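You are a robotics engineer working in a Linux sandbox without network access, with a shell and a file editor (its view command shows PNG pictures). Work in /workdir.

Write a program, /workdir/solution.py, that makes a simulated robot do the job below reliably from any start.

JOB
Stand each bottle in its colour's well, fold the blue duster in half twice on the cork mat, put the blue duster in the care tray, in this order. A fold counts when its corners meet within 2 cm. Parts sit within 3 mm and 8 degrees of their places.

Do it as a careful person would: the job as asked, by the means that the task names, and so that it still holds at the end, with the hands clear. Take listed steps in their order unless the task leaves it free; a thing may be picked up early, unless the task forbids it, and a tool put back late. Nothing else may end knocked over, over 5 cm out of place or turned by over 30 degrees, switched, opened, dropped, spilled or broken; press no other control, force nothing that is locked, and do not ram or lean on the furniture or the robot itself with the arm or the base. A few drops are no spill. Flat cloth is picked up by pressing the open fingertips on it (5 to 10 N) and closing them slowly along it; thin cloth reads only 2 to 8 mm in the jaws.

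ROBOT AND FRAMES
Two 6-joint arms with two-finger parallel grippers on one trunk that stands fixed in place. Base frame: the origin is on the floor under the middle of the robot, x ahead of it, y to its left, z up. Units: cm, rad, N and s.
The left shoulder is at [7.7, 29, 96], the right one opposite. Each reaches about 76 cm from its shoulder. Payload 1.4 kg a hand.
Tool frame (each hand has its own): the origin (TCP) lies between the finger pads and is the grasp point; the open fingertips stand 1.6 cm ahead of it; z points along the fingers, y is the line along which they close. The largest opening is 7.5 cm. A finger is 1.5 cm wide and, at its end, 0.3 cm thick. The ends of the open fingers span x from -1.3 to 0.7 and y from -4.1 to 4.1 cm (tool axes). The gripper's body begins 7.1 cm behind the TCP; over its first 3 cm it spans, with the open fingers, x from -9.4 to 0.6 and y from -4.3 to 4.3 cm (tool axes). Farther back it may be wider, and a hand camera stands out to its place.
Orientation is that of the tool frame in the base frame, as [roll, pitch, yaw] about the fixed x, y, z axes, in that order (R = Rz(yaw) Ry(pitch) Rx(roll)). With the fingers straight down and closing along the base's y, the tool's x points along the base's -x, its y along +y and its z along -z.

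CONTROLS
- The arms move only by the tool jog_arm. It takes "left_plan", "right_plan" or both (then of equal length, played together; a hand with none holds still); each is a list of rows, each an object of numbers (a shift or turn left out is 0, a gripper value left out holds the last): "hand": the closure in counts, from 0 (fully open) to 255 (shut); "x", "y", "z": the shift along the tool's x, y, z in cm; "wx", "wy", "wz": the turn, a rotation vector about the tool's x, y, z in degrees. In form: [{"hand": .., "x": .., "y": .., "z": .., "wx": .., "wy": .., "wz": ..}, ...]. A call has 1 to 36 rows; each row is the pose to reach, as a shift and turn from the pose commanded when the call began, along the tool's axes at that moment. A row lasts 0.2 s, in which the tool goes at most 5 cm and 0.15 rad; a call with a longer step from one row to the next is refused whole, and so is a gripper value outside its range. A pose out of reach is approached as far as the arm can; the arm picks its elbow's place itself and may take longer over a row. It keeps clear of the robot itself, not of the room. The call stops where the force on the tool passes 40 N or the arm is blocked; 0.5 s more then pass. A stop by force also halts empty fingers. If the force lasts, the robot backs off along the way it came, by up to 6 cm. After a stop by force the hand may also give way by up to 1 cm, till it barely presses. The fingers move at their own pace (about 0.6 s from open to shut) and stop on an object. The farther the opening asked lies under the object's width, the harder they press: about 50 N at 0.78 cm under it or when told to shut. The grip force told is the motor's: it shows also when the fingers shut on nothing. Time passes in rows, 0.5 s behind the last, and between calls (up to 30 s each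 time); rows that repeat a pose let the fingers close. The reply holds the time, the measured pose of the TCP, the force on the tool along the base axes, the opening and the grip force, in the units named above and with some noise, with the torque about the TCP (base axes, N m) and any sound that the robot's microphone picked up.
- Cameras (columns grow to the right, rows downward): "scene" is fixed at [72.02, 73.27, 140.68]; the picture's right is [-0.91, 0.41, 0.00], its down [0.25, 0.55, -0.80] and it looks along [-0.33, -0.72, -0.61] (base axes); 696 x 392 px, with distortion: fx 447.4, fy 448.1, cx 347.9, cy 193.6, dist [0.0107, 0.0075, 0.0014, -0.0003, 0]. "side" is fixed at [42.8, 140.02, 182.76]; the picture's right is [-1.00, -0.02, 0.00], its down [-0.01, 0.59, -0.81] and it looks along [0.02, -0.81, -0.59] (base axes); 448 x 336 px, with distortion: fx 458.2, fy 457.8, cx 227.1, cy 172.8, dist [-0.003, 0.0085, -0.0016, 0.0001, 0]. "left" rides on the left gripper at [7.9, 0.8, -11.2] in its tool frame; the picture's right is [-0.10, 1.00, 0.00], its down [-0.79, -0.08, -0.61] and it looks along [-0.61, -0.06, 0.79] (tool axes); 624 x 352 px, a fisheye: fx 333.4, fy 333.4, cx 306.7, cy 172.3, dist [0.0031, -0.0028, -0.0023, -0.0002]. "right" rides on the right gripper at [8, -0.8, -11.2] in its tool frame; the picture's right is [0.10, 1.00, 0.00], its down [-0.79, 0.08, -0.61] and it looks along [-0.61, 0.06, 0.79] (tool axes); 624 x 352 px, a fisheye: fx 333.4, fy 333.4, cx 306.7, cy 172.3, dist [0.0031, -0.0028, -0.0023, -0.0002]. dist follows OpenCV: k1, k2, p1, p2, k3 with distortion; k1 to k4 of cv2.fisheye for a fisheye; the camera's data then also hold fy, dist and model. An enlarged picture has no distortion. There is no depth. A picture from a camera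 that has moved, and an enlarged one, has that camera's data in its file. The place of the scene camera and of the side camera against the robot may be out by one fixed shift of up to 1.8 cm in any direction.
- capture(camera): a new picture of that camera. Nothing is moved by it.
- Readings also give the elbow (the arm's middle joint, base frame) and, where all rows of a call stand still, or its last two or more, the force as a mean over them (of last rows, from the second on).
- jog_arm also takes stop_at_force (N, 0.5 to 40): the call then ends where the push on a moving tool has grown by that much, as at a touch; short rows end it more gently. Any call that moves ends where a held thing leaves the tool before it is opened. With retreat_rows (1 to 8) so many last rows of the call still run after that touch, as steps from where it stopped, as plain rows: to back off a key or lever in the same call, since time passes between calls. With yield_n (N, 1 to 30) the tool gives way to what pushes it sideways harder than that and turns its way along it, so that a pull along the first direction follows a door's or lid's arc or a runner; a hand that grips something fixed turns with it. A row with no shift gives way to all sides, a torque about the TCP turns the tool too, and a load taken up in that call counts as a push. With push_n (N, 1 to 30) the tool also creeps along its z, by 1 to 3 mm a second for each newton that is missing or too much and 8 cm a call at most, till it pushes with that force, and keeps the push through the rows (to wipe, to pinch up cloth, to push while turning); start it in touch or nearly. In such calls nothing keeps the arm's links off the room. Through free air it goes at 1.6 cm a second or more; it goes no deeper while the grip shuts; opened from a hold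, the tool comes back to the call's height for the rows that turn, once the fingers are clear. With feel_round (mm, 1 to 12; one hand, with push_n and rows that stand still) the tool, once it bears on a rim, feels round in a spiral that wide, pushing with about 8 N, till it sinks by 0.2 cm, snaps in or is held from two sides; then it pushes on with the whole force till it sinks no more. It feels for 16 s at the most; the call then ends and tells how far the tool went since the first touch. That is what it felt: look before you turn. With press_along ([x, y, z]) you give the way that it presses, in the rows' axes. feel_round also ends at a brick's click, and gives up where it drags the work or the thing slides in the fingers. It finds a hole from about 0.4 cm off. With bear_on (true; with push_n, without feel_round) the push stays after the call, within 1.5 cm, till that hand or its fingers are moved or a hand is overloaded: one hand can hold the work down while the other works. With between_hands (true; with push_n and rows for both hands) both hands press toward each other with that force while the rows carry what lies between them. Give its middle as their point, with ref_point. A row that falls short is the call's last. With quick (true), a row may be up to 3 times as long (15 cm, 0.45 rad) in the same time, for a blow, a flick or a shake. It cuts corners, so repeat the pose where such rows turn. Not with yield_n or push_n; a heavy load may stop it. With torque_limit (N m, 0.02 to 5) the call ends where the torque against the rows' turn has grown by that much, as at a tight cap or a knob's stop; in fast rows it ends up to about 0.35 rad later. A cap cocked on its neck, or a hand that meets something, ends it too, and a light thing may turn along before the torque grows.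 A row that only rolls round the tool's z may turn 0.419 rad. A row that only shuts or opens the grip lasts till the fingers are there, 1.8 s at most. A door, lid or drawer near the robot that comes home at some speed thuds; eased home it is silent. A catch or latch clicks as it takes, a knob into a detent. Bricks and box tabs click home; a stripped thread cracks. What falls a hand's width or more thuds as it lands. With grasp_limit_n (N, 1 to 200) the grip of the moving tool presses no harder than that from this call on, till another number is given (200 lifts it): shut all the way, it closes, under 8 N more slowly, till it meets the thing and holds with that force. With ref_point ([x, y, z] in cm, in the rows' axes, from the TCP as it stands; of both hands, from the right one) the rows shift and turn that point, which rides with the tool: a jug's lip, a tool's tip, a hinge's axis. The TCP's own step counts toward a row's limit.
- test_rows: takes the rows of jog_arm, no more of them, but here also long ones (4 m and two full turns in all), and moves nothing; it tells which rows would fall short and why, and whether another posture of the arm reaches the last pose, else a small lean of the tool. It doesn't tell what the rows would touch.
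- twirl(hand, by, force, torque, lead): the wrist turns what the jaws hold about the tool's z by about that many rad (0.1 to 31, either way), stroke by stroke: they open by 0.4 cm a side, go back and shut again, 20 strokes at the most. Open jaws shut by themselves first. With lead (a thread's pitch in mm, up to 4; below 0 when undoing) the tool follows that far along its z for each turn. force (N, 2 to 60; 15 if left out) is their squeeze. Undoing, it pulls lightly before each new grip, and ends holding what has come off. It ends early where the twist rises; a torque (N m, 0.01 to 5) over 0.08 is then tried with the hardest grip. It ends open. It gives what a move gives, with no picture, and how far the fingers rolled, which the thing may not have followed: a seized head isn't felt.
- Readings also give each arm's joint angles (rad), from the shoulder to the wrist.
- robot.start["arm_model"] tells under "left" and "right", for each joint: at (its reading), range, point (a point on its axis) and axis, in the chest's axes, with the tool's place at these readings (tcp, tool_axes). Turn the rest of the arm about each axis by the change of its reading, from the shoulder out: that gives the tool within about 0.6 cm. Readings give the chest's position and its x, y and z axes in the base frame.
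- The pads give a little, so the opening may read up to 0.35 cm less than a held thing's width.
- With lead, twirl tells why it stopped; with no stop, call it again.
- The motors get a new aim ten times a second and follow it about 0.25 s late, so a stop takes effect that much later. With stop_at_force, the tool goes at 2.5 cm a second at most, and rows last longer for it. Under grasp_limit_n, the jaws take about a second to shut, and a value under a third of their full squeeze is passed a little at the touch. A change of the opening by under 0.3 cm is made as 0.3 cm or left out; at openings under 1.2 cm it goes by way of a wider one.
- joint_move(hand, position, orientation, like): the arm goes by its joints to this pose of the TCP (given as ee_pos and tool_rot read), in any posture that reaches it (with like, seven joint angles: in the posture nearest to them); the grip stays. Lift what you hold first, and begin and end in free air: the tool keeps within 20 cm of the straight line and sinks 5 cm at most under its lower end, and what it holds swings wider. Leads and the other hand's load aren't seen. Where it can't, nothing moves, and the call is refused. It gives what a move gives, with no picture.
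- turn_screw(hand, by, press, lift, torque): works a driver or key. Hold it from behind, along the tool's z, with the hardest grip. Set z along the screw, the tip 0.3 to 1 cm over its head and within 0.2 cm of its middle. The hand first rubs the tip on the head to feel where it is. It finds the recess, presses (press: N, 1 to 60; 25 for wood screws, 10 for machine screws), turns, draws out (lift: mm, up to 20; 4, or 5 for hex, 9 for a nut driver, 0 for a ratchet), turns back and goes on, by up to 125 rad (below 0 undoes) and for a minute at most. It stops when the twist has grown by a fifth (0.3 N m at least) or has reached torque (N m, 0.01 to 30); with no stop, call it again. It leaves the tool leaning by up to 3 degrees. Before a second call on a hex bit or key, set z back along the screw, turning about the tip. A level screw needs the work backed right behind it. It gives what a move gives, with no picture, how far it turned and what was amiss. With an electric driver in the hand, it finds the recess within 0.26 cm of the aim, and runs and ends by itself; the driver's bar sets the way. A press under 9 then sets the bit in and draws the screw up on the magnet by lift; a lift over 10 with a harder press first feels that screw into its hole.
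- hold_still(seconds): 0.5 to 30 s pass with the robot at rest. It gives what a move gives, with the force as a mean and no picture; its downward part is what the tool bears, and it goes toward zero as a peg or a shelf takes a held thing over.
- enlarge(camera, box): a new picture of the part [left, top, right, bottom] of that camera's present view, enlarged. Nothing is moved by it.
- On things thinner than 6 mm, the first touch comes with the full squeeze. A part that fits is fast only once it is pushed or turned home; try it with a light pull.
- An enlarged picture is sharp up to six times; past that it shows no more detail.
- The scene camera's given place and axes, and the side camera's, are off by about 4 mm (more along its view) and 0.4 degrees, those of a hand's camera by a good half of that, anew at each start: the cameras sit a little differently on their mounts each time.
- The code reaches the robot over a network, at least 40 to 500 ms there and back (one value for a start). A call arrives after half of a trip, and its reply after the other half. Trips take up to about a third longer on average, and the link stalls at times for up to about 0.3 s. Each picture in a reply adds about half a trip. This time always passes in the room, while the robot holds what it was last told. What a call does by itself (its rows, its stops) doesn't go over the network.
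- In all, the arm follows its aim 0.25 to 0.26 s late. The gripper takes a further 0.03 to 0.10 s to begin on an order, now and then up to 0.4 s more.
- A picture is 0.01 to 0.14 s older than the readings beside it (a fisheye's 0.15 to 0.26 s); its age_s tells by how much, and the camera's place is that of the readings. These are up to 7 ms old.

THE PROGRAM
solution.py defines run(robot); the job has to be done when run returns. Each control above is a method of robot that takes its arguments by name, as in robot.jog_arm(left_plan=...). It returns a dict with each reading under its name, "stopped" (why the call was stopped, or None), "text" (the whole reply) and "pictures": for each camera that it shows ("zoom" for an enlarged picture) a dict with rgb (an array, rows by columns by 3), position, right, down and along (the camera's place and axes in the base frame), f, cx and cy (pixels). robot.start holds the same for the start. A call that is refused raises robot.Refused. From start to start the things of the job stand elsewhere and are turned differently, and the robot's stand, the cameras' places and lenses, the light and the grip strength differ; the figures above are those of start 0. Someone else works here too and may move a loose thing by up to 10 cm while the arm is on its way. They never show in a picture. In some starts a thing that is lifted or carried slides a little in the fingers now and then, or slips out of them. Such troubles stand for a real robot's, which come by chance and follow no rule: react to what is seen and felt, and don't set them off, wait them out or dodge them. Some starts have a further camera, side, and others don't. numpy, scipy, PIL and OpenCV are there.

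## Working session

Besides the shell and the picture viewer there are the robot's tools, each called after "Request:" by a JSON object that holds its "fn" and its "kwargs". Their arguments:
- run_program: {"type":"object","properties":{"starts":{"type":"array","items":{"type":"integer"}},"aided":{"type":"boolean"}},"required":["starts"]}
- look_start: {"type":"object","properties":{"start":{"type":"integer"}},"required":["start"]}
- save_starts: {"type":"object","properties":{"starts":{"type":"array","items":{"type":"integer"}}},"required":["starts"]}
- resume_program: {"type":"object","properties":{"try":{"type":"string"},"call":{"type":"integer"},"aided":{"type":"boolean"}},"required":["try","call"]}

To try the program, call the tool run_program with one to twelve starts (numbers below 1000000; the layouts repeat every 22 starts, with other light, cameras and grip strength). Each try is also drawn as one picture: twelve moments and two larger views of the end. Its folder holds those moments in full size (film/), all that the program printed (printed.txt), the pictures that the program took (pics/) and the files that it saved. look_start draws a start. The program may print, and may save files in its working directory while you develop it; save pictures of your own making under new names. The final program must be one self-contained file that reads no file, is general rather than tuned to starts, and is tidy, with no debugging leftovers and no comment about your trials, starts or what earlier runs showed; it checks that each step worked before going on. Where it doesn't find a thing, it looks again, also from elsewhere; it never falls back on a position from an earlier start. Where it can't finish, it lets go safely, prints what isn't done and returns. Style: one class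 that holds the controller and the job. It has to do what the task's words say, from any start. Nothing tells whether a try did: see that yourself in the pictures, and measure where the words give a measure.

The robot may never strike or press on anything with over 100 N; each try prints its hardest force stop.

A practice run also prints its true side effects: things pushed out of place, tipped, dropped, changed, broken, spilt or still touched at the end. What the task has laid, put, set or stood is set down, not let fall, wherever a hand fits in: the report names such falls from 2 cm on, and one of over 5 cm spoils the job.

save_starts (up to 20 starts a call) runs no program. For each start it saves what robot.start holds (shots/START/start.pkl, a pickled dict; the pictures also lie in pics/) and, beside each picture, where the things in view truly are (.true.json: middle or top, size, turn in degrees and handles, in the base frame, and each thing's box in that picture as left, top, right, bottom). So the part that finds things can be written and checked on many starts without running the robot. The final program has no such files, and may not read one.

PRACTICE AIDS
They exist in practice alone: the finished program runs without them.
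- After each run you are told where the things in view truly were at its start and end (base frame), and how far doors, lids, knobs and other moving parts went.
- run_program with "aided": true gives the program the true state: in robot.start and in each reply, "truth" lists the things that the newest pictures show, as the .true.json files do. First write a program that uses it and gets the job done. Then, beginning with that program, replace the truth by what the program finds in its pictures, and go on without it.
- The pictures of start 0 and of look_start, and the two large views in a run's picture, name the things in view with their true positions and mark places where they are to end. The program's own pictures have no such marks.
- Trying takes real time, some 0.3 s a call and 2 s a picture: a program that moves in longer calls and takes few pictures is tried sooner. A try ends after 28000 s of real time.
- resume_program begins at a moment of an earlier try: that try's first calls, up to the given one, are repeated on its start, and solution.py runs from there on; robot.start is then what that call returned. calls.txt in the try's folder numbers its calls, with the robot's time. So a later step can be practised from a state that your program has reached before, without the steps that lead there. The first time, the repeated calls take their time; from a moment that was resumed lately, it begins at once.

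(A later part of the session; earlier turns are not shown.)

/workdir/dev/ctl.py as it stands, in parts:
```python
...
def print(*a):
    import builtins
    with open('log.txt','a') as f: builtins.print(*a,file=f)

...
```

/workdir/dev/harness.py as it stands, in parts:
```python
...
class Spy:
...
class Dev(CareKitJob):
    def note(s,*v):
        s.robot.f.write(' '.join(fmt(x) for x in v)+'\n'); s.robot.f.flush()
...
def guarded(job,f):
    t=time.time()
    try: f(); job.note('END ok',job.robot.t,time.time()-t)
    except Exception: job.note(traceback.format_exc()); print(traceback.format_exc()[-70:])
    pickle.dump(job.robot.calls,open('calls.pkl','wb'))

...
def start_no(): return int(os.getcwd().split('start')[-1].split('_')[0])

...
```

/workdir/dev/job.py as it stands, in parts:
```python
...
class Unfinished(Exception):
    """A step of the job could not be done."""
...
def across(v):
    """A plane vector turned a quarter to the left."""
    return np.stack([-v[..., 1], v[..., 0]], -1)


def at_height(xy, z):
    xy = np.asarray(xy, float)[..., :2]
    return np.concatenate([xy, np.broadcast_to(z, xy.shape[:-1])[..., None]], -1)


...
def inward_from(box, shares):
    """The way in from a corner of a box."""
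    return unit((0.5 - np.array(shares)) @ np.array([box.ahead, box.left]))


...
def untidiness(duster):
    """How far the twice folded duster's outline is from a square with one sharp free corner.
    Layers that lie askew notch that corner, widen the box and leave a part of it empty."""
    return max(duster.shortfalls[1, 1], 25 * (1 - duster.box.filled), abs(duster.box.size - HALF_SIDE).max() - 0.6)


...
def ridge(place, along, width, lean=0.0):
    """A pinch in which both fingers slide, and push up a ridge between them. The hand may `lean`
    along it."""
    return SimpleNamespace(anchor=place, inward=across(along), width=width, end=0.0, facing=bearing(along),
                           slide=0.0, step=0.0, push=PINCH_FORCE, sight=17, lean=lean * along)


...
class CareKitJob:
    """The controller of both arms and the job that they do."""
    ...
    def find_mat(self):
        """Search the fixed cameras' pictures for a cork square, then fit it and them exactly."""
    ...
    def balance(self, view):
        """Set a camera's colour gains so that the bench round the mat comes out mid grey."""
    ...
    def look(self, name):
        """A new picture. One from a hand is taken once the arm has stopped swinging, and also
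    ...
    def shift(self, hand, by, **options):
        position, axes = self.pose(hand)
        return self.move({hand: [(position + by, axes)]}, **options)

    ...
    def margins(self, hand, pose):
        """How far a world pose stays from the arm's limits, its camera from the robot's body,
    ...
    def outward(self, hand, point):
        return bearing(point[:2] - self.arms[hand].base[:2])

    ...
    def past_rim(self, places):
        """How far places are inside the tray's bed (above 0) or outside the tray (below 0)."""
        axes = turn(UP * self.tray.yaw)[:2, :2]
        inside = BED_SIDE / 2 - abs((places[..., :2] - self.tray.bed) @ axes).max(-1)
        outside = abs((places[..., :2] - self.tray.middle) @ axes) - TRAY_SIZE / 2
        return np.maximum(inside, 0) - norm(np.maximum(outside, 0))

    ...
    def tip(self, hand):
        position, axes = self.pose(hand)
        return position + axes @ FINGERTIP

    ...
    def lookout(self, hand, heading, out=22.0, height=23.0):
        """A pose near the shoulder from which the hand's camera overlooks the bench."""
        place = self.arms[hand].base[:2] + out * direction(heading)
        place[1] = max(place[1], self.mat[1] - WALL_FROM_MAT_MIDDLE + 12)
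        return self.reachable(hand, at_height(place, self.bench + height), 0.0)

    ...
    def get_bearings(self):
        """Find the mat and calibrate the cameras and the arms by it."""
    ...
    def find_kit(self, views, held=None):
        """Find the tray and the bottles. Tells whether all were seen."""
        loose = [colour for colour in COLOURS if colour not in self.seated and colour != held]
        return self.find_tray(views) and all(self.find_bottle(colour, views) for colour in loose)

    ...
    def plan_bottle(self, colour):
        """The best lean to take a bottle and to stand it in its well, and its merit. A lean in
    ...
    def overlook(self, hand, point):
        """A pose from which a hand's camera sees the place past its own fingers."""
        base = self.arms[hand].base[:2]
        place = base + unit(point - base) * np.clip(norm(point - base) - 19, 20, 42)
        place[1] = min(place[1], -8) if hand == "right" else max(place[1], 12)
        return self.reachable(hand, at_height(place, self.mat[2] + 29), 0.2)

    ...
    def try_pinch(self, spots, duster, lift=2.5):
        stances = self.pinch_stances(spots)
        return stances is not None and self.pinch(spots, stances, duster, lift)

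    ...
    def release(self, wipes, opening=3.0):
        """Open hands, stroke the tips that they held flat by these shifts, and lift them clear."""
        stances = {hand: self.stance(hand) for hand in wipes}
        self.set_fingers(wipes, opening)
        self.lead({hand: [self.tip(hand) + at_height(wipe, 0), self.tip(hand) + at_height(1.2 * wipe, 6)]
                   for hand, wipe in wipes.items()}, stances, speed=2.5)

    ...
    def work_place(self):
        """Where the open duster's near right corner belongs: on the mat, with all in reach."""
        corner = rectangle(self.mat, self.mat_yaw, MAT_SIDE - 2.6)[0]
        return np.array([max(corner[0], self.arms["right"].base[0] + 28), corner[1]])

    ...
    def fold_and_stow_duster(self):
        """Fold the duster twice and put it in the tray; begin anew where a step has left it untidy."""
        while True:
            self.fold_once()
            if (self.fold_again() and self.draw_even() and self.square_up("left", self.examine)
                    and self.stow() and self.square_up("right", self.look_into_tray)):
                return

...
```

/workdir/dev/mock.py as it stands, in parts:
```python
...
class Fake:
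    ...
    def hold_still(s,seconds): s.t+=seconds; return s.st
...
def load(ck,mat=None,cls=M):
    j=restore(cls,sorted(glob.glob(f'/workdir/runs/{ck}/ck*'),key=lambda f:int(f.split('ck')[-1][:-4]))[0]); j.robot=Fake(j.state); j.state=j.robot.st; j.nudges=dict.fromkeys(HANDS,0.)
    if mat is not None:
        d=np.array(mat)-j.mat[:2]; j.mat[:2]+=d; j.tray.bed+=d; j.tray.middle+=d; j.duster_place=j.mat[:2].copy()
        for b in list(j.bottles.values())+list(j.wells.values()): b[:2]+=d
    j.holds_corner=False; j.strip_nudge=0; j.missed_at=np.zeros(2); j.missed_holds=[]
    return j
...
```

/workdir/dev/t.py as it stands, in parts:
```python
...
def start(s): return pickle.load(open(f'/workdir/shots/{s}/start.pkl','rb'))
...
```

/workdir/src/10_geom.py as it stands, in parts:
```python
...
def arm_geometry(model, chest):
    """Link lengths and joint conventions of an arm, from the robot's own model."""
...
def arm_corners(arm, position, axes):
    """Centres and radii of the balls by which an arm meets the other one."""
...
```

```bash
cd /workdir; cat > dev/wallchk.py <<'E'
from mock import *
import json,job
# leaning readings vs. the wall model
for r in sorted(glob.glob('/workdir/runs/09[235]_*')):
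    try: calls=pickle.load(open(r+'/calls.pkl','rb'))
    except Exception: continue
    st=calls[0][2]; arm=arm_geometry(st['arm_model']['right'],np.array(st['chest position']))
    my=[t for t in st['truth'] if t['name']=='cork mat'][0]['top'][1]
    L=[];N=[]
    for name,k,rep in calls[1:]:
        if 'right_ee_pos' not in rep: continue
        p=np.array(rep['right_ee_pos']);R=Rotation.from_euler('xyz',rep['right_tool_rot']).as_matrix()
        c,rad=arm_corners(arm,p,R); w=(c[:,1]-rad).min()-my+66
        (L if 'leant' in rep['text'] else N).append(w)
    print(r[-12:],my,'leant',np.round([min(L),np.median(L),max(L)],1) if L else '-','free min',np.round(sorted(N)[:3],1))
E
cd dev; python3 wallchk.py
```

```text
092_start176 22.5 leant - free min [6.7 6.7 6.7]
092_start177 17.5 leant - free min [-2.5 -2.5 -2.5]
092_start178 22.5 leant [-2.4 -2.4  4.8] free min [2.5 3.7 3.7]
092_start179 17.5 leant - free min [11.6 11.6 11.6]
092_start180 22.5 leant [-2.5 -2.5  4.5] free min [-1.9 -1.9 -1.9]
092_start181 7.5 leant - free min [1.8 2.9 3. ]
092_start182 12.5 leant - free min [-0.7  0.5  0.6]
092_start183 17.5 leant - free min [11.5 11.5 11.5]
092_start184 12.5 leant - free min [0.3 1.7 1.7]
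092_start185 17.5 leant - free min [11.5 11.5 11.5]
092_start186 17.5 leant - free min [11.5 11.5 11.5]
092_start197 7.5 leant - free min [6.5 6.5 6.6]
093_start198 22.5 leant [-2.3 -2.2  4. ] free min [3.1 4.1 4.1]
093_start199 17.5 leant - free min [11.6 11.6 11.6]
093_start200 22.5 leant - free min [6.5 6.5 6.5]
093_start201 17.5 leant - free min [11.5 11.5 11.5]
093_start202 22.5 leant - free min [6.4 6.4 6.4]
093_start203 7.5 leant - free min [21.5 21.9 21.9]
093_start204 12.5 leant - free min [0.  1.1 1.1]
093_start205 17.5 leant - free min [11.5 11.5 11.5]
093_start206 12.5 leant - free min [0.4 1.5 1.7]
093_start207 17.5 leant - free min [11.4 11.4 11.4]
093_start208 17.5 leant - free min [-2.1 -2.1 -2.1]
093_start219 7.5 leant - free min [21.8 21.8 21.8]
095_start232 22.5 leant [-2.8 -2.7  2.3] free min [2.3 2.3 2.3]
095_start233 12.5 leant [-2.3 -1.8 16. ] free min [-1.  -0.7 -0.1]
095_start234 17.5 leant - free min [-2.7 -2.7 -2.7]
095_start235 7.5 leant - free min [-1.2  0.   0.1]
095_start236 22.5 leant [-3.9 -3.9  2.1] free min [1.5 2.1 2.1]
095_start237 12.5 leant - free min [6.5 6.6 6.6]
095_start238 7.5 leant [-0.6 -0.6 -0.6] free min [0.3 0.3 8.1]
095_start239 22.5 leant [-2.5 -2.5  3.4] free min [1.2 2.6 2.7]
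095_start240 12.5 leant - free min [8.3 8.3 8.4]
095_start241 7.5 leant - free min [0.7 2.  2. ]
095_start246 22.5 leant [-2.6 -2.6  2.6] free min [2.1 2.6 2.6]
095_start250 12.5 leant - free min [0.8 1.9 2. ]
```

```bash
cd /workdir; cat > dev/wall2.py <<'E'
from mock import *
import json,job
names={'polish bottle':0,'fret oil bottle':1,'cleaner bottle':2}
for n in range(22):
    st=pickle.load(open(f'/workdir/shots/{n}/start.pkl','rb'))
    j=CareKitJob(SimpleNamespace(start=st)); j.find_mat()
    for v in j.views.values(): j.balance(v)
    ok=j.find_kit([j.views[k] for k in j.fixed])
    if not ok: print(n,'kit not found'); continue
    out=[]
    for w in (66,200):
        job.WALL_FROM_MAT_MIDDLE=w; out.append([np.round(j.plan_bottle(c),2).tolist() for c in COLOURS])
    job.WALL_FROM_MAT_MIDDLE=66
    print(n,j.mat[:2].round(),out[0],'' if out[0]==out[1] else out[1],'lookouts',[round(8*j.margins('right',j.lookout('right',h))[-1],1) for h in (-.5,-.1,.1)],round(8*j.margins('right',j.overlook('right',j.tray.middle))[-1],1),[round(8*j.margins('right',j.lookout('right',j.outward('right',j.mat)+a,*b))[-1],1) for a,b in((-.25,(36,21)),(-.5,(22,23)))],flush=True)
E
cd dev; time python3 wall2.py
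```

```text
0 [54. 22.] [[1.5, 0.45], [1.46, 0.35], [1.42, 0.65]]  lookouts [np.float64(4.0), np.float64(4.3), np.float64(7.4)] 7.3 [np.float64(16.5), np.float64(8.1)]
1 [52. 18.] [[1.26, 0.35], [1.18, 0.45], [1.5, 0.45]]  lookouts [np.float64(3.2), np.float64(7.6), np.float64(10.8)] 10.3 [np.float64(19.5), np.float64(11.3)]
2 [52. 22.] [[1.5, 0.45], [0.84, 0.85], [1.5, 0.45]]  lookouts [np.float64(4.2), np.float64(4.3), np.float64(6.6)] 6.1 [np.float64(16.0), np.float64(7.3)]
3 [49. 18.] [[1.5, 0.45], [1.46, 0.55], [1.46, 0.35]]  lookouts [np.float64(3.0), np.float64(8.3), np.float64(11.4)] 10.7 [np.float64(20.7), np.float64(12.1)]
4 [57. 22.] [[1.5, 0.45], [1.5, 0.45], [1.42, 0.65]]  lookouts [np.float64(4.1), np.float64(4.1), np.float64(7.2)] 7.6 [np.float64(15.7), np.float64(7.7)]
5 [53.  8.] [[1.36, 0.55], [1.42, 0.65], [1.5, 0.45]]  lookouts [np.float64(7.1), np.float64(17.8), np.float64(20.9)] 17.7 [np.float64(27.7), np.float64(21.1)]
6 [49. 12.] [[1.46, 0.55], [1.5, 0.45], [1.5, 0.45]]  lookouts [np.float64(3.7), np.float64(14.3), np.float64(17.5)] 16.4 [np.float64(25.7), np.float64(17.9)]
7 [47. 18.] [[1.5, 0.45], [1.5, 0.45], [1.5, 0.45]]  lookouts [np.float64(3.2), np.float64(7.7), np.float64(10.8)] 10.0 [np.float64(20.4), np.float64(11.6)]
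8 [52. 13.] [[1.36, 0.55], [1.5, 0.45], [1.5, 0.45]]  lookouts [np.float64(2.6), np.float64(13.3), np.float64(16.4)] 15.8 [np.float64(24.2), np.float64(16.8)]
9 [52. 18.] [[1.5, 0.45], [1.5, 0.45], [1.5, 0.45]]  lookouts [np.float64(2.9), np.float64(8.4), np.float64(11.5)] 11.0 [np.float64(20.2), np.float64(12.1)]
10 [44. 18.] [[1.26, 0.55], [1.46, 0.35], [1.36, 0.55]]  lookouts [np.float64(3.0), np.float64(8.2), np.float64(11.3)] 10.6 [np.float64(21.4), np.float64(12.2)]
11 [53. 14.] [[1.46, 0.35], [1.46, 0.55], [1.38, 0.75]]  lookouts [np.float64(1.8), np.float64(12.4), np.float64(15.5)] 15.2 [np.float64(23.4), np.float64(15.9)]
12 [48. 23.] [[1.5, 0.45], [1.5, 0.45], [1.5, 0.45]]  lookouts [np.float64(4.4), np.float64(4.5), np.float64(5.7)] 4.6 [np.float64(15.9), np.float64(6.6)]
13 [54. 12.] [[1.21, 0.55], [1.5, 0.45], [1.39, 0.45]]  lookouts [np.float64(3.0), np.float64(13.6), np.float64(16.8)] 16.1 [np.float64(24.3), np.float64(17.1)]
14 [53. 16.] [[1.5, 0.45], [1.5, 0.45], [1.5, 0.45]]  lookouts [np.float64(2.5), np.float64(9.9), np.float64(13.1)] 12.7 [np.float64(21.4), np.float64(13.6)]
15 [47.  7.] [[1.14, 0.35], [1.46, 0.35], [1.5, 0.45]]  lookouts [np.float64(7.8), np.float64(18.5), np.float64(21.6)] 17.8 [np.float64(29.3), np.float64(22.0)]
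16 [59. 23.] [[1.35, 0.55], [1.46, 0.55], [1.42, 0.65]]  lookouts [np.float64(4.3), np.float64(4.4), np.float64(6.0)] 7.0 [np.float64(14.5), np.float64(6.6)]
17 [48. 12.] [[1.5, 0.45], [1.36, 0.35], [1.5, 0.45]]  lookouts [np.float64(3.6), np.float64(14.3), np.float64(17.4)] 16.1 [np.float64(25.8), np.float64(17.9)]
18 [48.  7.] [[1.08, 0.45], [1.5, 0.45], [1.5, 0.45]]  lookouts [np.float64(8.5), np.float64(19.2), np.float64(22.3)] 18.1 [np.float64(29.6), np.float64(22.6)]
19 [44. 22.] [[1.4, 0.45], [1.5, 0.45], [1.5, 0.45]]  lookouts [np.float64(4.1), np.float64(4.2), np.float64(7.3)] 6.2 [np.float64(18.0), np.float64(8.3)]
20 [42. 12.] [[1.38, 0.15], [1.5, 0.45], [1.5, 0.45]]  lookouts [np.float64(3.4), np.float64(14.1), np.float64(17.2)] 16.1 [np.float64(26.7), np.float64(17.9)]
21 [58.  7.] [[1.46, 0.55], [1.36, 0.55], [1.46, 0.55]]  lookouts [np.float64(8.7), np.float64(19.4), np.float64(22.5)] 18.1 [np.float64(28.2), np.float64(22.5)]
real	1m45.883s
user	1m41.191s
sys	0m4.882s
```

```bash
cd /workdir; grep -h LEANT runs/095_start238/log.txt | cut -c1-250; grep -n -B3 LEANT runs/095_start238/log.txt | cut -c1-160; cat > solution.py <<'E'
import sys; sys.path.insert(0,'/workdir/dev')
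from harness import *
def run(robot):
    t=time.time()
    robot.hold_still(seconds=4)
    print('wall',t%1000,time.time()%1000)
E
```

```text
  #367 t578.4 jog_arm n=6  r [31.17, -42.37, 83.46] F[-0.8, -0.2, -0.8] w2.98 LEANT the right forearm leant on something, up to 8 N
555-STAGE in3 365 [-26.9   8.3  27.6] [-14.9 -49.1   2.6]
556-EXP in3 ((-8.30, -32.80, 0.80), (-7.80, -34.00, 1.40), (-5.70, -34.20, 1.60), (-6.40, -33.40, 1.50)) d [1.1 1.3 1.5 2.  2.1 3. ] 3D [1.4 3.1]
557-  #366 t576.5 jog_arm n=1  r [32.69, -41.93, 77.68] F[-0.1, 0.2, 0.1] w2.98
558:  #367 t578.4 jog_arm n=6  r [31.17, -42.37, 83.46] F[-0.8, -0.2, -0.8] w2.98 LEANT the right forearm leant on something, up to 8 N
```

Request:
{"fn": "run_program", "kwargs": {"starts": [3], "aided": true}}

```text
start 3: the program ran to its end; ended at 5 s after 1 calls; force stops 0; side effects: none; picture: runs/096_start3/film.png
truly, at the start (base frame, cm): polish bottle middle [26.8, -6.0, 79.4], turned -110.0 degrees; fret oil bottle middle [59.5, -8.3, 79.4], turned 10.0 degrees; cleaner bottle middle [36.2, -9.1, 79.4], turned -19.0 degrees; blue duster middle [51.9, 11.7, 76.5], its own corners [[57.0, 14.3, 74.4], [50.8, 20.2, 74.4], [39.7, 10.8, 74.4], [49.4, -0.3, 74.5]], 25% lying open; cork mat top [48.0, 17.5, 74.3], turned -90.0 degrees; care tray top [39.0, -25.0, 74.6], turned -90.0 degrees; care tray middle [42.0, -25.0, 75.5], turned -90.0 degrees; red plug middle [37.0, 49.2, 74.6], turned 90.0 degrees
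truly, at the end (base frame, cm): polish bottle middle [26.8, -6.0, 79.4], turned -110.0 degrees; fret oil bottle middle [59.5, -8.3, 79.4], turned 10.0 degrees; cleaner bottle middle [36.2, -9.1, 79.4], turned -19.0 degrees; blue duster middle [51.9, 11.7, 76.5], its own corners [[57.0, 14.3, 74.4], [50.8, 20.2, 74.4], [39.7, 10.8, 74.4], [49.4, -0.3, 74.5]], 25% lying open; cork mat top [48.0, 17.5, 74.3], turned -90.0 degrees; care tray top [39.0, -25.0, 74.6], turned -90.0 degrees; care tray middle [42.0, -25.0, 75.5], turned -90.0 degrees; red plug middle [37.0, 49.2, 74.6], turned 90.0 degrees
wall 188.5121943950653 191.09881234169006
```

Request:
{"fn": "run_program", "kwargs": {"starts": [4], "aided": true}}

```text
start 4: the program ran to its end; ended at 5 s after 1 calls; force stops 0; side effects: none; picture: runs/097_start4/film.png
truly, at the start (base frame, cm): polish bottle middle [37.4, -1.9, 79.4], turned 148.0 degrees; fret oil bottle middle [57.1, -3.9, 79.4], turned -33.0 degrees; cleaner bottle middle [44.4, -4.2, 79.4], turned -89.0 degrees; blue duster middle [61.3, 23.6, 76.3], its own corners [[66.2, 26.1, 74.7], [57.7, 30.4, 74.4], [67.0, 19.7, 77.0], [62.8, 12.9, 74.4]], 22% lying open; cork mat top [58.0, 22.5, 74.3], turned -90.0 degrees; care tray top [49.0, -20.0, 74.6], turned -90.0 degrees; care tray middle [52.0, -20.0, 75.5], turned -90.0 degrees; red plug middle [47.0, 54.2, 74.6], turned 90.0 degrees; yellow plug middle [42.2, 55.2, 74.6], turned 90.0 degrees
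truly, at the end (base frame, cm): polish bottle middle [37.4, -1.9, 79.4], turned 148.0 degrees; fret oil bottle middle [57.1, -3.9, 79.4], turned -33.0 degrees; cleaner bottle middle [44.4, -4.2, 79.4], turned -89.0 degrees; blue duster middle [61.3, 23.6, 76.3], its own corners [[66.2, 26.1, 74.7], [57.7, 30.4, 74.4], [67.0, 19.7, 77.0], [62.8, 12.9, 74.4]], 22% lying open; cork mat top [58.0, 22.5, 74.3], turned -90.0 degrees; care tray top [49.0, -20.0, 74.6], turned -90.0 degrees; care tray middle [52.0, -20.0, 75.5], turned -90.0 degrees; red plug middle [47.0, 54.2, 74.6], turned 90.0 degrees; yellow plug middle [42.2, 55.2, 74.6], turned 90.0 degrees
wall 221.7952470779419 224.18497681617737
```

```bash
cd /workdir; cat > dev/b.py <<'E'
import sys; sys.path.insert(0,'/workdir/dev')
from harness import *
import job
ORDER=[264,265,266,267,269,270,271,273,274,275,233,281]
CAP=925
job.LONGEST_JOB=CAP
class Exp(Dev):
    def press(s,hand,spot):
        if not getattr(spot,'only',0): return super().press(hand,spot)
        keep=s.set_fingers; s.set_fingers=lambda *a,**k: None
        try: return super().press(hand,SimpleNamespace(**dict(vars(spot),end=spot.only)))
        finally: del s.set_fingers
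    def push_corners_together(s,hand,duster):
        inward=inward_from(duster.box,(1,1))
        place=duster.box.at(1,1)+max(2.4,duster.shortfalls[1,1]+1.0)*inward
        widths=[w for w in (7.,6.,5.) if abs(s.past_rim(place+np.outer([-w/2,w/2],across(inward)))).min()>1.5]
        s.note('PUSH G',s.g,hand,widths[:1],'rim',s.past_rim(place),'tray',s.robot.truth.get('care tray',{}).get('centre'),s.robot.truth.get('care tray',{}).get('yaw'))
        if not widths: return
        spot=ridge(place,-inward,widths[0],0.65*(s.past_rim(place)>0))
        if s.g==2: spot.only=1.5
        s.try_pinch({hand:spot},duster,1.0 if s.g==1 else 0.5)
        if s.tip(hand)[2]<s.mat[2]+5:
            if s.g==1: s.shift(hand,at_height(-1.5*inward,0),speed=1.0)
            s.release({hand:np.zeros(2)},1.5)
    def square_up(s,hand,look):
        duster=look()
        for pushes in range(3+(hand=='right')):
            if duster is None or untidiness(duster)>3.2: s.note('BEYOND'); return False
            if s.state['t']>CAP+10: raise Unfinished('cap')
            s.push_corners_together(hand,duster); duster=look()
        s.note('SQUARED',hand,s.state['t'])
        return hand=='left'
    def stand_bottles(s):
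        super().stand_bottles(); s.note('BOTTLES done',s.state['t'])
    def seek_kit(s):
        if s.state['t']>CAP-30: raise Unfinished('cap')
        super().seek_kit()
def run(robot):
    j=Exp(Spy(robot)); j.g=ORDER.index(start_no())%3
    def f():
        j.get_bearings(); j.stand_bottles(); j.fold_and_stow_duster()
    guarded(j,f)
E
cat > /tmp/t.py <<'E'
import sys; sys.path.insert(0,'/workdir/dev')
import mock,b
from mock import *
class MM(b.Exp,M): pass
for g in range(3):
    j=load('053_start11',(48,12.5),MM); j.g=g
    tb=j.tray.bed-j.work_place()
    j.script=[((0,0),(29.4,29.4)),(14.4,29.4,0),*[(14.7,14.7,0)]*6,*[(tb-[5.8,7.5],(14.7,14.7))]*7,((0,0),(20,12))]
    try: j.fold_and_stow_duster(); print('finished, left',len(j.script))
    except IndexError: print('script ran out')
E
python3 /tmp/t.py | tail -62
```

```text
   pinch [] True 132 [ 0. -0. 45.] [0. 0. 6.]
      stances {'left': array([ 0.,  0., 45.])}
   pinch [] True 158 [ 0. -0. 45.] [0. 0. 6.]
      stances {'right': array([  0.,   0., -45.])}
   pinch [] True 183 [  8.  -6. -35.] [  6.   5. -45.]
   stow [] True 193 [  8.  -6. -35.] [ 19.   9. -39.]
      stances {'right': array([26., 26., 45.])}
   pinch [] True 208 [0. 0. 6.] [26. 26. 45.]
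      stances {'right': array([26., 26., 45.])}
   pinch [] True 227 [0. 0. 6.] [26. 26. 45.]
      stances {'right': array([26., 26., 45.])}
   pinch [] True 246 [0. 0. 6.] [26. 26. 45.]
      stances {'right': array([26., 26., 45.])}
   pinch [] True 265 [0. 0. 6.] [26. 26. 45.]
      stances {'right': array([23.,  1.,  2.])}
   pinch [] True 289 [0. 0. 6.] [23.  1.  2.]
   hang [] 0.0 296 [0. 0. 6.] [13. 21. 22.]
   take_out [] None 302 [0. 0. 6.] [29. 17. 22.]
      stances {'right': array([  0.,   0., -45.])}
   pinch [] True 322 [  9.  -5. -28.] [ -0.  -0. -45.]
      stances {'right': array([-11.,  11., -51.]), 'left': array([-4., -4., 46.])}
   pinch [] True 335 [-4. -4. 46.] [-11.  11. -51.]
   hang [] 12.289709109080626 341 [21. -1. 45.] [ 15.  10. -52.]
   spread [] left 350 [12. -3. 47.] [ 22.   9. -59.]
script ran out
      stances {'left': array([  0.,  -0., -90.]), 'right': array([ 0.,  0., 90.])}
   pinch [] True 21 [  0.  -0. -90.] [ 0.  0. 90.]
   fold_in_half [] True 31 [ 40.  -3. -90.] [41.  2. 90.]
      stances {'left': array([0., 0., 0.])}
   pinch [] True 47 [ 0. -0.  0.] [0. 0. 6.]
   fold_strip [] True 67 [52. -0. 90.] [0. 0. 6.]
      stances {'left': array([  0.,   0., -45.])}
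   pinch [] True 86 [  6.   5. -45.] [ -0.   0. -29.]
   draw_even [] True 91 [ 24.  24. -45.] [ -0.   0. -29.]
      stances {'left': array([ 0.,  0., 45.])}
   pinch [] True 106 [ 0. -0. 45.] [0. 0. 6.]
      stances {'left': array([ 0.,  0., 45.])}
   pinch [] True 128 [ 0. -0. 45.] [0. 0. 6.]
      stances {'left': array([ 0.,  0., 45.])}
   pinch [] True 151 [ 0. -0. 45.] [0. 0. 6.]
      stances {'right': array([  0.,   0., -45.])}
   pinch [] True 174 [  8.  -6. -35.] [  6.   5. -45.]
   stow [] True 184 [  8.  -6. -35.] [ 19.   9. -39.]
      stances {'right': array([26., 26., 45.])}
   pinch [] True 199 [0. 0. 6.] [26. 26. 45.]
      stances {'right': array([26., 26., 45.])}
   pinch [] True 215 [0. 0. 6.] [26. 26. 45.]
      stances {'right': array([26., 26., 45.])}
   pinch [] True 231 [0. 0. 6.] [26. 26. 45.]
      stances {'right': array([26., 26., 45.])}
   pinch [] True 247 [0. 0. 6.] [26. 26. 45.]
      stances {'right': array([23.,  1.,  2.])}
   pinch [] True 270 [0. 0. 6.] [23.  1.  2.]
   hang [] 0.0 277 [0. 0. 6.] [13. 21. 22.]
   take_out [] None 283 [0. 0. 6.] [29. 17. 22.]
      stances {'right': array([  0.,   0., -45.])}
   pinch [] True 302 [  9.  -5. -28.] [ -0.  -0. -45.]
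      stances {'right': array([-11.,  11., -51.]), 'left': array([-4., -4., 46.])}
   pinch [] True 315 [-4. -4. 46.] [-11.  11. -51.]
   hang [] 12.289709109080626 322 [21. -1. 45.] [ 15.  10. -52.]
   spread [] left 331 [12. -3. 47.] [ 22.   9. -59.]
script ran out
```

```bash
cd /workdir; cp dev/b.py solution.py; mkdir -p bak/src_098; cp src/* bak/src_098/; cp dev/job.py bak/job_098.py; python3 -c "import solution"
```

```text
(no output)
```

Request:
{"fn": "run_program", "kwargs": {"starts": [264,265,266,267,269,270,271,273,274,275,233,281], "aided": true}}

```text
start 264: the program ran to its end; ended at 932 s after 604 calls; force stops 0; side effects: ck cloth is still touched; picture: runs/098_start264/film.png
truly, at the start (base frame, cm): polish bottle middle [60.3, -3.1, 79.4], turned 21.0 degrees; fret oil bottle middle [45.8, -1.0, 79.4], turned -101.0 degrees; cleaner bottle middle [34.6, -4.4, 79.4], turned -170.0 degrees; blue duster middle [57.3, 24.2, 76.6], its own corners [[60.4, 27.3, 74.4], [51.8, 30.9, 74.4], [59.2, 29.2, 75.8], [55.2, 12.4, 74.4]], 18% lying open; cork mat top [53.0, 22.5, 74.3], turned -90.0 degrees; care tray top [44.0, -20.0, 74.6], turned -90.0 degrees; care tray middle [47.0, -20.0, 75.5], turned -90.0 degrees; red plug middle [42.0, 54.2, 74.6], turned 90.0 degrees; yellow plug middle [37.2, 55.2, 74.6], turned 90.0 degrees
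truly, at the end (base frame, cm): polish bottle middle [58.2, -12.6, 80.0], turned 90.0 degrees; fret oil bottle middle [58.3, -20.1, 80.0], turned -23.0 degrees; cleaner bottle middle [58.3, -27.4, 80.0], turned 153.0 degrees; blue duster middle [57.6, 13.7, 75.7], its own corners [[59.9, 14.3, 74.4], [58.4, 10.8, 74.4], [55.9, 21.4, 74.7], [54.9, 20.4, 74.7]], 18% lying open; cork mat top [53.0, 22.5, 74.3], turned -90.0 degrees; care tray top [43.7, -20.0, 74.6], turned -90.0 degrees; care tray middle [46.7, -20.0, 75.5], turned -90.0 degrees; white plug middle [51.6, 55.0, 74.6], turned 90.0 degrees; red plug middle [42.0, 54.2, 74.6], turned 90.0 degrees; yellow plug middle [37.2, 55.2, 74.6], turned 90.0 degrees; green plug middle [46.8, 57.6, 74.6], turned 90.0 degrees
 time")
job.Unfinished: the duster did not come to lie neatly in time

start 265: the program ran to its end; ended at 935 s after 473 calls; force stops 0; side effects: ck cloth is still touched; picture: runs/098_start265/film.png
truly, at the start (base frame, cm): polish bottle middle [36.6, -9.1, 79.4], turned -17.0 degrees; fret oil bottle middle [50.4, -6.0, 79.4], turned 73.0 degrees; cleaner bottle middle [56.0, -9.0, 79.4], turned -85.0 degrees; blue duster middle [54.5, 13.8, 76.4], its own corners [[59.6, 14.2, 74.4], [54.1, 20.9, 74.5], [54.9, 22.1, 79.4], [47.4, 2.8, 74.4]], 25% lying open; cork mat top [53.0, 17.5, 74.3], turned -90.0 degrees; care tray top [44.0, -25.0, 74.6], turned -90.0 degrees; care tray middle [47.0, -25.0, 75.5], turned -90.0 degrees
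truly, at the end (base frame, cm): polish bottle middle [58.7, -17.5, 80.0], turned -37.0 degrees; fret oil bottle middle [58.6, -25.0, 80.0], turned 84.0 degrees; cleaner bottle middle [58.5, -32.3, 80.0], turned -134.0 degrees; blue duster middle [53.7, 13.2, 74.8], its own corners [[46.0, -2.5, 74.4], [43.0, 26.4, 74.5], [50.6, 28.0, 74.8], [50.6, -0.1, 74.4]], 58% lying open; cork mat top [53.0, 17.5, 74.3], turned -90.0 degrees; care tray top [44.0, -24.9, 74.6], turned -90.0 degrees; white plug middle [51.6, 50.0, 74.6], turned 90.0 degrees; red plug middle [42.0, 49.2, 74.6], turned 90.0 degrees; green plug middle [46.8, 52.6, 74.6], turned 90.0 degrees; yellow plug middle [37.2, 50.2, 74.6], turned 90.0 degrees
 time")
job.Unfinished: the duster did not come to lie neatly in time

start 266: the program ran to its end; ended at 968 s after 562 calls; force stops 0; side effects: none; picture: runs/098_start266/film.png
truly, at the start (base frame, cm): polish bottle middle [38.9, -4.4, 79.4], turned -165.0 degrees; fret oil bottle middle [68.2, -3.2, 79.4], turned 66.0 degrees; cleaner bottle middle [50.7, -3.7, 79.4], turned -107.0 degrees; blue duster middle [51.1, 23.3, 76.3], its own corners [[55.8, 24.5, 74.4], [50.4, 32.5, 74.4], [57.0, 26.4, 76.4], [45.1, 11.9, 74.4]], 22% lying open; cork mat top [53.0, 22.5, 74.3], turned -90.0 degrees; care tray top [44.0, -20.0, 74.6], turned -90.0 degrees; care tray middle [47.0, -20.0, 75.5], turned -90.0 degrees
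truly, at the end (base frame, cm): polish bottle middle [58.6, -12.6, 80.0], turned 176.0 degrees; fret oil bottle middle [58.6, -20.1, 80.0], turned 99.0 degrees; cleaner bottle middle [58.6, -27.5, 80.0], turned -134.0 degrees; blue duster middle [47.4, 17.1, 74.6], its own corners [[59.6, 13.8, 74.6], [61.7, 29.2, 75.4], [33.4, 31.2, 75.0], [35.7, 5.0, 76.9]], 81% lying open; cork mat top [53.0, 22.5, 74.3], turned -90.0 degrees; care tray top [44.0, -20.0, 74.6], turned -90.0 degrees; red plug middle [42.0, 54.2, 74.6], turned 90.0 degrees; yellow plug middle [37.2, 55.2, 74.6], turned 90.0 degrees; care tray middle [47.0, -20.0, 75.5], turned -90.0 degrees; white plug middle [51.6, 55.0, 74.6], turned 90.0 degrees; green plug middle [46.8, 57.6, 74.6], turned 90.0 degrees
 time")
job.Unfinished: the duster did not come to lie neatly in time

start 267: the program ran to its end; ended at 929 s after 560 calls; force stops 0; side effects: ck cloth is still touched; picture: runs/098_start267/film.png
truly, at the start (base frame, cm): polish bottle middle [26.8, -6.0, 79.4], turned -110.0 degrees; fret oil bottle middle [59.5, -8.3, 79.4], turned 10.0 degrees; cleaner bottle middle [36.2, -9.1, 79.4], turned -19.0 degrees; blue duster middle [51.9, 11.7, 76.5], its own corners [[57.0, 14.3, 74.4], [50.8, 20.2, 74.4], [39.7, 10.8, 74.4], [49.4, -0.3, 74.5]], 25% lying open; cork mat top [48.0, 17.5, 74.3], turned -90.0 degrees; care tray top [39.0, -25.0, 74.6], turned -90.0 degrees; care tray middle [42.0, -25.0, 75.5], turned -90.0 degrees
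truly, at the end (base frame, cm): polish bottle middle [53.6, -17.6, 80.0], turned -144.0 degrees; fret oil bottle middle [53.7, -25.0, 80.0], turned 45.0 degrees; cleaner bottle middle [53.6, -32.3, 80.0], turned -58.0 degrees; blue duster middle [59.3, 7.7, 83.2], its own corners [[66.3, 12.5, 79.4], [65.2, 11.3, 78.9], [61.8, 12.8, 84.1], [63.6, 12.4, 83.3]], 15% lying open; cork mat top [48.0, 17.5, 74.3], turned -90.0 degrees; care tray top [39.0, -25.0, 74.6], turned -90.0 degrees; red plug middle [37.0, 49.2, 74.6], turned 90.0 degrees; yellow plug middle [32.2, 50.2, 74.6], turned 90.0 degrees; green plug middle [41.8, 52.6, 74.6], turned 90.0 degrees; white plug middle [46.6, 50.0, 74.6], turned 90.0 degrees; care tray middle [42.0, -25.0, 75.5], turned -90.0 degrees
 time")
job.Unfinished: the duster did not come to lie neatly in time

start 269: the program ran to its end; ended at 957 s after 582 calls; force stops 0; side effects: ck cloth is still touched; picture: runs/098_start269/film.png
truly, at the start (base frame, cm): polish bottle middle [43.8, -18.8, 79.4], turned 171.0 degrees; fret oil bottle middle [65.6, -21.1, 79.4], turned -22.0 degrees; cleaner bottle middle [34.6, -19.6, 79.4], turned -89.0 degrees; blue duster middle [57.9, 6.8, 76.3], its own corners [[62.2, 9.3, 74.4], [54.8, 17.7, 75.1], [61.8, 12.3, 78.0], [55.3, -4.3, 74.6]], 20% lying open; cork mat top [53.0, 7.5, 74.3], turned -90.0 degrees; care tray top [44.0, -35.0, 74.6], turned -90.0 degrees; care tray middle [47.0, -35.0, 75.5], turned -90.0 degrees
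truly, at the end (base frame, cm): polish bottle middle [58.7, -27.6, 80.0], turned 157.0 degrees; fret oil bottle middle [58.7, -35.0, 80.0], turned 8.0 degrees; cleaner bottle middle [58.7, -42.4, 80.0], turned -122.0 degrees; blue duster middle [51.5, -1.3, 77.2], its own corners [[38.4, 0.8, 75.1], [42.3, -6.1, 75.0], [61.1, 0.6, 79.2], [47.5, 5.3, 74.6]], 23% lying open; cork mat top [53.0, 7.5, 74.3], turned -90.0 degrees; care tray top [44.1, -34.9, 74.6], turned -90.0 degrees; yellow plug middle [37.2, 40.2, 74.6], turned 90.0 degrees; red plug middle [42.0, 39.2, 74.6], turned 90.0 degrees; green plug middle [46.8, 42.6, 74.6], turned 90.0 degrees; white plug middle [51.6, 40.0, 74.6], turned 90.0 degrees; care tray middle [47.1, -34.9, 75.5], turned -90.0 degrees
 time")
job.Unfinished: the duster did not come to lie neatly in time

start 270: the program ran to its end; ended at 949 s after 509 calls; force stops 0; side effects: none; picture: runs/098_start270/film.png
truly, at the start (base frame, cm): polish bottle middle [38.0, -14.0, 79.4], turned 101.0 degrees; fret oil bottle middle [56.8, -13.3, 79.4], turned 69.0 degrees; cleaner bottle middle [31.1, -12.1, 79.4], turned -44.0 degrees; blue duster middle [42.4, 9.8, 76.3], its own corners [[46.7, 12.6, 74.4], [38.6, 17.5, 74.4], [48.0, 14.9, 77.4], [41.0, -2.4, 74.5]], 21% lying open; cork mat top [48.0, 12.5, 74.3], turned -90.0 degrees; care tray top [39.0, -30.0, 74.6], turned -90.0 degrees; care tray middle [42.0, -30.0, 75.5], turned -90.0 degrees
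truly, at the end (base frame, cm): polish bottle middle [53.7, -22.6, 80.0], turned 84.0 degrees; fret oil bottle middle [53.6, -30.0, 80.0], turned 108.0 degrees; cleaner bottle middle [53.7, -37.4, 80.0], turned -88.0 degrees; blue duster middle [47.3, 7.6, 74.5], its own corners [[62.6, -6.9, 74.4], [33.2, -7.0, 74.4], [32.6, 22.3, 74.4], [60.6, 21.7, 75.2]], 97% lying open; cork mat top [48.0, 12.5, 74.3], turned -90.0 degrees; care tray top [39.0, -30.0, 74.6], turned -90.0 degrees; yellow plug middle [32.2, 45.2, 74.6], turned 90.0 degrees; red plug middle [37.0, 44.2, 74.6], turned 90.0 degrees; care tray middle [42.0, -30.0, 75.5], turned -90.0 degrees; green plug middle [41.8, 47.6, 74.6], turned 90.0 degrees; white plug middle [46.6, 45.0, 74.6], turned 90.0 degrees
 time")
job.Unfinished: the duster did not come to lie neatly in time

start 271: the program ran to its end; ended at 950 s after 545 calls; force stops 0; side effects: none; picture: runs/098_start271/film.png
truly, at the start (base frame, cm): polish bottle middle [58.4, -8.8, 79.4], turned 146.0 degrees; fret oil bottle middle [48.4, -8.1, 79.4], turned -87.0 degrees; cleaner bottle middle [40.6, -8.2, 79.4], turned 144.0 degrees; blue duster middle [44.8, 15.0, 76.7], its own corners [[49.9, 16.2, 74.4], [46.0, 26.1, 75.4], [51.0, 19.2, 79.0], [37.0, 4.3, 74.4]], 23% lying open; care tray top [39.0, -25.0, 74.6], turned -90.0 degrees; care tray middle [42.0, -25.0, 75.5], turned -90.0 degrees
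truly, at the end (base frame, cm): polish bottle middle [53.6, -17.7, 80.0], turned 138.0 degrees; fret oil bottle middle [53.5, -24.9, 80.0], turned -49.0 degrees; cleaner bottle middle [53.6, -32.3, 80.0], turned 109.0 degrees; blue duster middle [47.8, 18.8, 75.3], its own corners [[52.6, 27.5, 74.4], [53.4, 25.6, 75.2], [56.4, 24.2, 74.5], [53.6, 21.7, 74.4]], 27% lying open; cork mat top [48.0, 17.5, 74.3], turned -90.0 degrees; care tray top [39.0, -25.0, 74.6], turned -90.0 degrees; care tray middle [42.0, -25.0, 75.5], turned -90.0 degrees; red plug middle [37.0, 49.2, 74.6], turned 90.0 degrees; white plug middle [46.6, 50.0, 74.6], turned 90.0 degrees; yellow plug middle [32.2, 50.2, 74.6], turned 90.0 degrees; green plug middle [41.8, 52.6, 74.6], turned 90.0 degrees
 time")
job.Unfinished: the duster did not come to lie neatly in time

start 273: the program ran to its end; ended at 934 s after 463 calls; force stops 0; side effects: none; picture: runs/098_start273/film.png
truly, at the start (base frame, cm): polish bottle middle [47.5, -8.2, 79.4], turned -12.0 degrees; fret oil bottle middle [54.3, -7.8, 79.4], turned -166.0 degrees; cleaner bottle middle [30.9, -8.2, 79.4], turned -16.0 degrees; blue duster middle [55.9, 14.8, 76.5], its own corners [[58.8, 17.9, 74.4], [50.9, 21.9, 74.8], [61.1, 16.2, 75.6], [56.1, 0.3, 74.5]], 20% lying open; cork mat top [53.0, 17.5, 74.3], turned -90.0 degrees; care tray top [44.0, -25.0, 74.6], turned -90.0 degrees; care tray middle [47.0, -25.0, 75.5], turned -90.0 degrees
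truly, at the end (base frame, cm): polish bottle middle [58.6, -17.7, 80.0], turned -27.0 degrees; fret oil bottle middle [58.4, -25.0, 80.0], turned -132.0 degrees; cleaner bottle middle [58.6, -32.3, 80.0], turned -70.0 degrees; blue duster middle [47.3, 12.9, 74.6], its own corners [[60.7, -0.7, 76.0], [35.7, -0.6, 74.4], [36.9, 27.2, 74.4], [60.8, 27.9, 75.0]], 89% lying open; cork mat top [53.0, 17.5, 74.3], turned -90.0 degrees; care tray top [44.0, -25.0, 74.6], turned -90.0 degrees; red plug middle [42.0, 49.2, 74.6], turned 90.0 degrees; yellow plug middle [37.2, 50.2, 74.6], turned 90.0 degrees; care tray middle [47.0, -25.0, 75.5], turned -90.0 degrees; white plug middle [51.6, 50.0, 74.6], turned 90.0 degrees; green plug middle [46.8, 52.6, 74.6], turned 90.0 degrees
 time")
job.Unfinished: the duster did not come to lie neatly in time

start 274: the program ran to its end; ended at 938 s after 428 calls; force stops 0; side effects: none; picture: runs/098_start274/film.png
truly, at the start (base frame, cm): polish bottle middle [32.8, -7.0, 79.4], turned 170.0 degrees; fret oil bottle middle [39.6, -8.7, 79.4], turned 59.0 degrees; cleaner bottle middle [25.4, -8.4, 79.4], turned 154.0 degrees; blue duster middle [47.6, 14.9, 76.4], its own corners [[50.7, 17.2, 74.4], [42.5, 23.2, 74.4], [51.4, 21.6, 76.2], [45.7, 3.2, 74.4]], 20% lying open; cork mat top [43.0, 17.5, 74.3], turned -90.0 degrees; care tray top [34.0, -25.0, 74.6], turned -90.0 degrees; care tray middle [37.0, -25.0, 75.5], turned -90.0 degrees; red plug middle [32.0, 49.2, 74.6], turned 90.0 degrees; yellow plug middle [27.2, 50.2, 74.6], turned 90.0 degrees; white plug middle [41.6, 50.0, 74.6], turned 90.0 degrees
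truly, at the end (base frame, cm): polish bottle middle [48.7, -17.6, 80.0], turned 147.0 degrees; fret oil bottle middle [48.7, -24.9, 80.0], turned 90.0 degrees; cleaner bottle middle [48.7, -32.3, 80.0], turned 80.0 degrees; blue duster middle [47.0, 12.4, 74.5], its own corners [[31.7, -1.0, 74.4], [60.6, -2.6, 74.4], [62.1, 26.2, 75.4], [34.2, 26.0, 75.6]], 97% lying open; cork mat top [43.0, 17.5, 74.3], turned -90.0 degrees; care tray top [34.0, -25.0, 74.6], turned -90.0 degrees; red plug middle [32.0, 49.2, 74.6], turned 90.0 degrees; care tray middle [37.0, -25.0, 75.5], turned -90.0 degrees; white plug middle [41.6, 50.0, 74.6], turned 90.0 degrees; yellow plug middle [27.2, 50.2, 74.6], turned 90.0 degrees; green plug middle [36.8, 52.6, 74.6], turned 90.0 degrees
 time")
job.Unfinished: the duster did not come to lie neatly in time

start 275: the program ran to its end; ended at 957 s after 512 calls; force stops 0; side effects: none; picture: runs/098_start275/film.png
truly, at the start (base frame, cm): polish bottle middle [67.3, -16.8, 79.4], turned 1.0 degrees; fret oil bottle middle [33.9, -12.4, 79.4], turned -151.0 degrees; cleaner bottle middle [40.3, -12.6, 79.4], turned -101.0 degrees; blue duster middle [54.0, 10.0, 76.6], its own corners [[58.5, 11.9, 74.4], [50.7, 18.8, 74.4], [58.8, 12.7, 80.2], [51.2, -2.8, 74.5]], 22% lying open; cork mat top [53.0, 12.5, 74.3], turned -90.0 degrees; care tray top [44.0, -30.0, 74.6], turned -90.0 degrees; care tray middle [47.0, -30.0, 75.5], turned -90.0 degrees
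truly, at the end (base frame, cm): polish bottle middle [58.7, -22.6, 80.0], turned -40.0 degrees; fret oil bottle middle [58.7, -29.9, 80.0], turned 178.0 degrees; cleaner bottle middle [58.7, -37.4, 80.0], turned -159.0 degrees; blue duster middle [47.7, 7.1, 74.5], its own corners [[33.1, 21.8, 75.1], [60.7, 19.7, 74.4], [62.2, -7.7, 74.8], [33.9, -5.0, 75.5]], 97% lying open; cork mat top [53.0, 12.5, 74.3], turned -90.0 degrees; care tray top [44.1, -30.0, 74.6], turned -90.0 degrees; red plug middle [42.0, 44.2, 74.6], turned 90.0 degrees; yellow plug middle [37.2, 45.2, 74.6], turned 90.0 degrees; care tray middle [47.1, -30.0, 75.5], turned -90.0 degrees; white plug middle [51.6, 45.0, 74.6], turned 90.0 degrees; green plug middle [46.8, 47.6, 74.6], turned 90.0 degrees
 time")
job.Unfinished: the duster did not come to lie neatly in time

start 233: the program ran to its end; ended at 949 s after 563 calls; force stops 0; side effects: none; picture: runs/098_start233/film.png
truly, at the start (base frame, cm): polish bottle middle [37.4, -14.7, 79.4], turned 4.0 degrees; fret oil bottle middle [52.3, -12.8, 79.4], turned -172.0 degrees; cleaner bottle middle [30.8, -11.7, 79.4], turned 24.0 degrees; blue duster middle [51.5, 7.7, 76.3], its own corners [[54.6, 10.9, 74.4], [46.7, 15.8, 74.7], [55.6, 12.8, 74.6], [47.2, -3.6, 74.5]], 21% lying open; cork mat top [53.0, 12.5, 74.3], turned -90.0 degrees; care tray top [44.0, -30.0, 74.6], turned -90.0 degrees; care tray middle [47.0, -30.0, 75.5], turned -90.0 degrees
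truly, at the end (base frame, cm): polish bottle middle [58.6, -22.7, 80.0], turned -15.0 degrees; fret oil bottle middle [58.6, -30.1, 80.0], turned 111.0 degrees; cleaner bottle middle [58.6, -37.4, 80.0], turned -21.0 degrees; blue duster middle [48.2, 8.4, 74.5], its own corners [[35.4, -7.9, 74.4], [32.5, 20.4, 75.7], [60.9, 23.4, 74.4], [62.5, -2.9, 75.8]], 96% lying open; cork mat top [53.0, 12.5, 74.3], turned -90.0 degrees; care tray top [44.0, -30.0, 74.6], turned -90.0 degrees; red plug middle [42.0, 44.2, 74.6], turned 90.0 degrees; yellow plug middle [37.2, 45.2, 74.6], turned 90.0 degrees; care tray middle [47.0, -30.0, 75.5], turned -90.0 degrees; white plug middle [51.6, 45.0, 74.6], turned 90.0 degrees; green plug middle [46.8, 47.6, 74.6], turned 90.0 degrees
 time")
job.Unfinished: the duster did not come to lie neatly in time

start 281: the program ran to its end; ended at 942 s after 528 calls; force stops 0; side effects: ck cloth is still touched; picture: runs/098_start281/film.png
truly, at the start (base frame, cm): polish bottle middle [37.1, -14.0, 79.4], turned -10.0 degrees; fret oil bottle middle [28.0, -13.9, 79.4], turned -158.0 degrees; cleaner bottle middle [61.5, -16.4, 79.4], turned 113.0 degrees; blue duster middle [40.6, 10.2, 76.4], its own corners [[44.6, 11.1, 74.4], [39.6, 18.0, 74.4], [47.0, 10.7, 76.2], [36.8, -2.2, 74.5]], 22% lying open; cork mat top [48.0, 12.5, 74.3], turned -90.0 degrees; care tray top [39.0, -30.0, 74.6], turned -90.0 degrees; care tray middle [42.0, -30.0, 75.5], turned -90.0 degrees
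truly, at the end (base frame, cm): polish bottle middle [53.6, -22.6, 80.0], turned -17.0 degrees; fret oil bottle middle [53.6, -30.1, 80.0], turned 157.0 degrees; cleaner bottle middle [53.6, -37.4, 80.0], turned 52.0 degrees; blue duster middle [47.9, 7.8, 74.8], its own corners [[31.7, 19.9, 74.9], [57.8, 20.2, 80.2], [64.4, -1.3, 74.8], [36.9, -2.8, 74.4]], 83% lying open; cork mat top [48.0, 12.5, 74.3], turned -90.0 degrees; care tray top [39.0, -30.0, 74.6], turned -90.0 degrees; white plug middle [46.6, 45.0, 74.6], turned 90.0 degrees; care tray middle [42.0, -30.0, 75.5], turned -90.0 degrees; red plug middle [37.0, 44.2, 74.6], turned 90.0 degrees; green plug middle [41.8, 47.6, 74.6], turned 90.0 degrees; yellow plug middle [32.2, 45.2, 74.6], turned 90.0 degrees
 time")
job.Unfinished: the duster did not come to lie neatly in time
```

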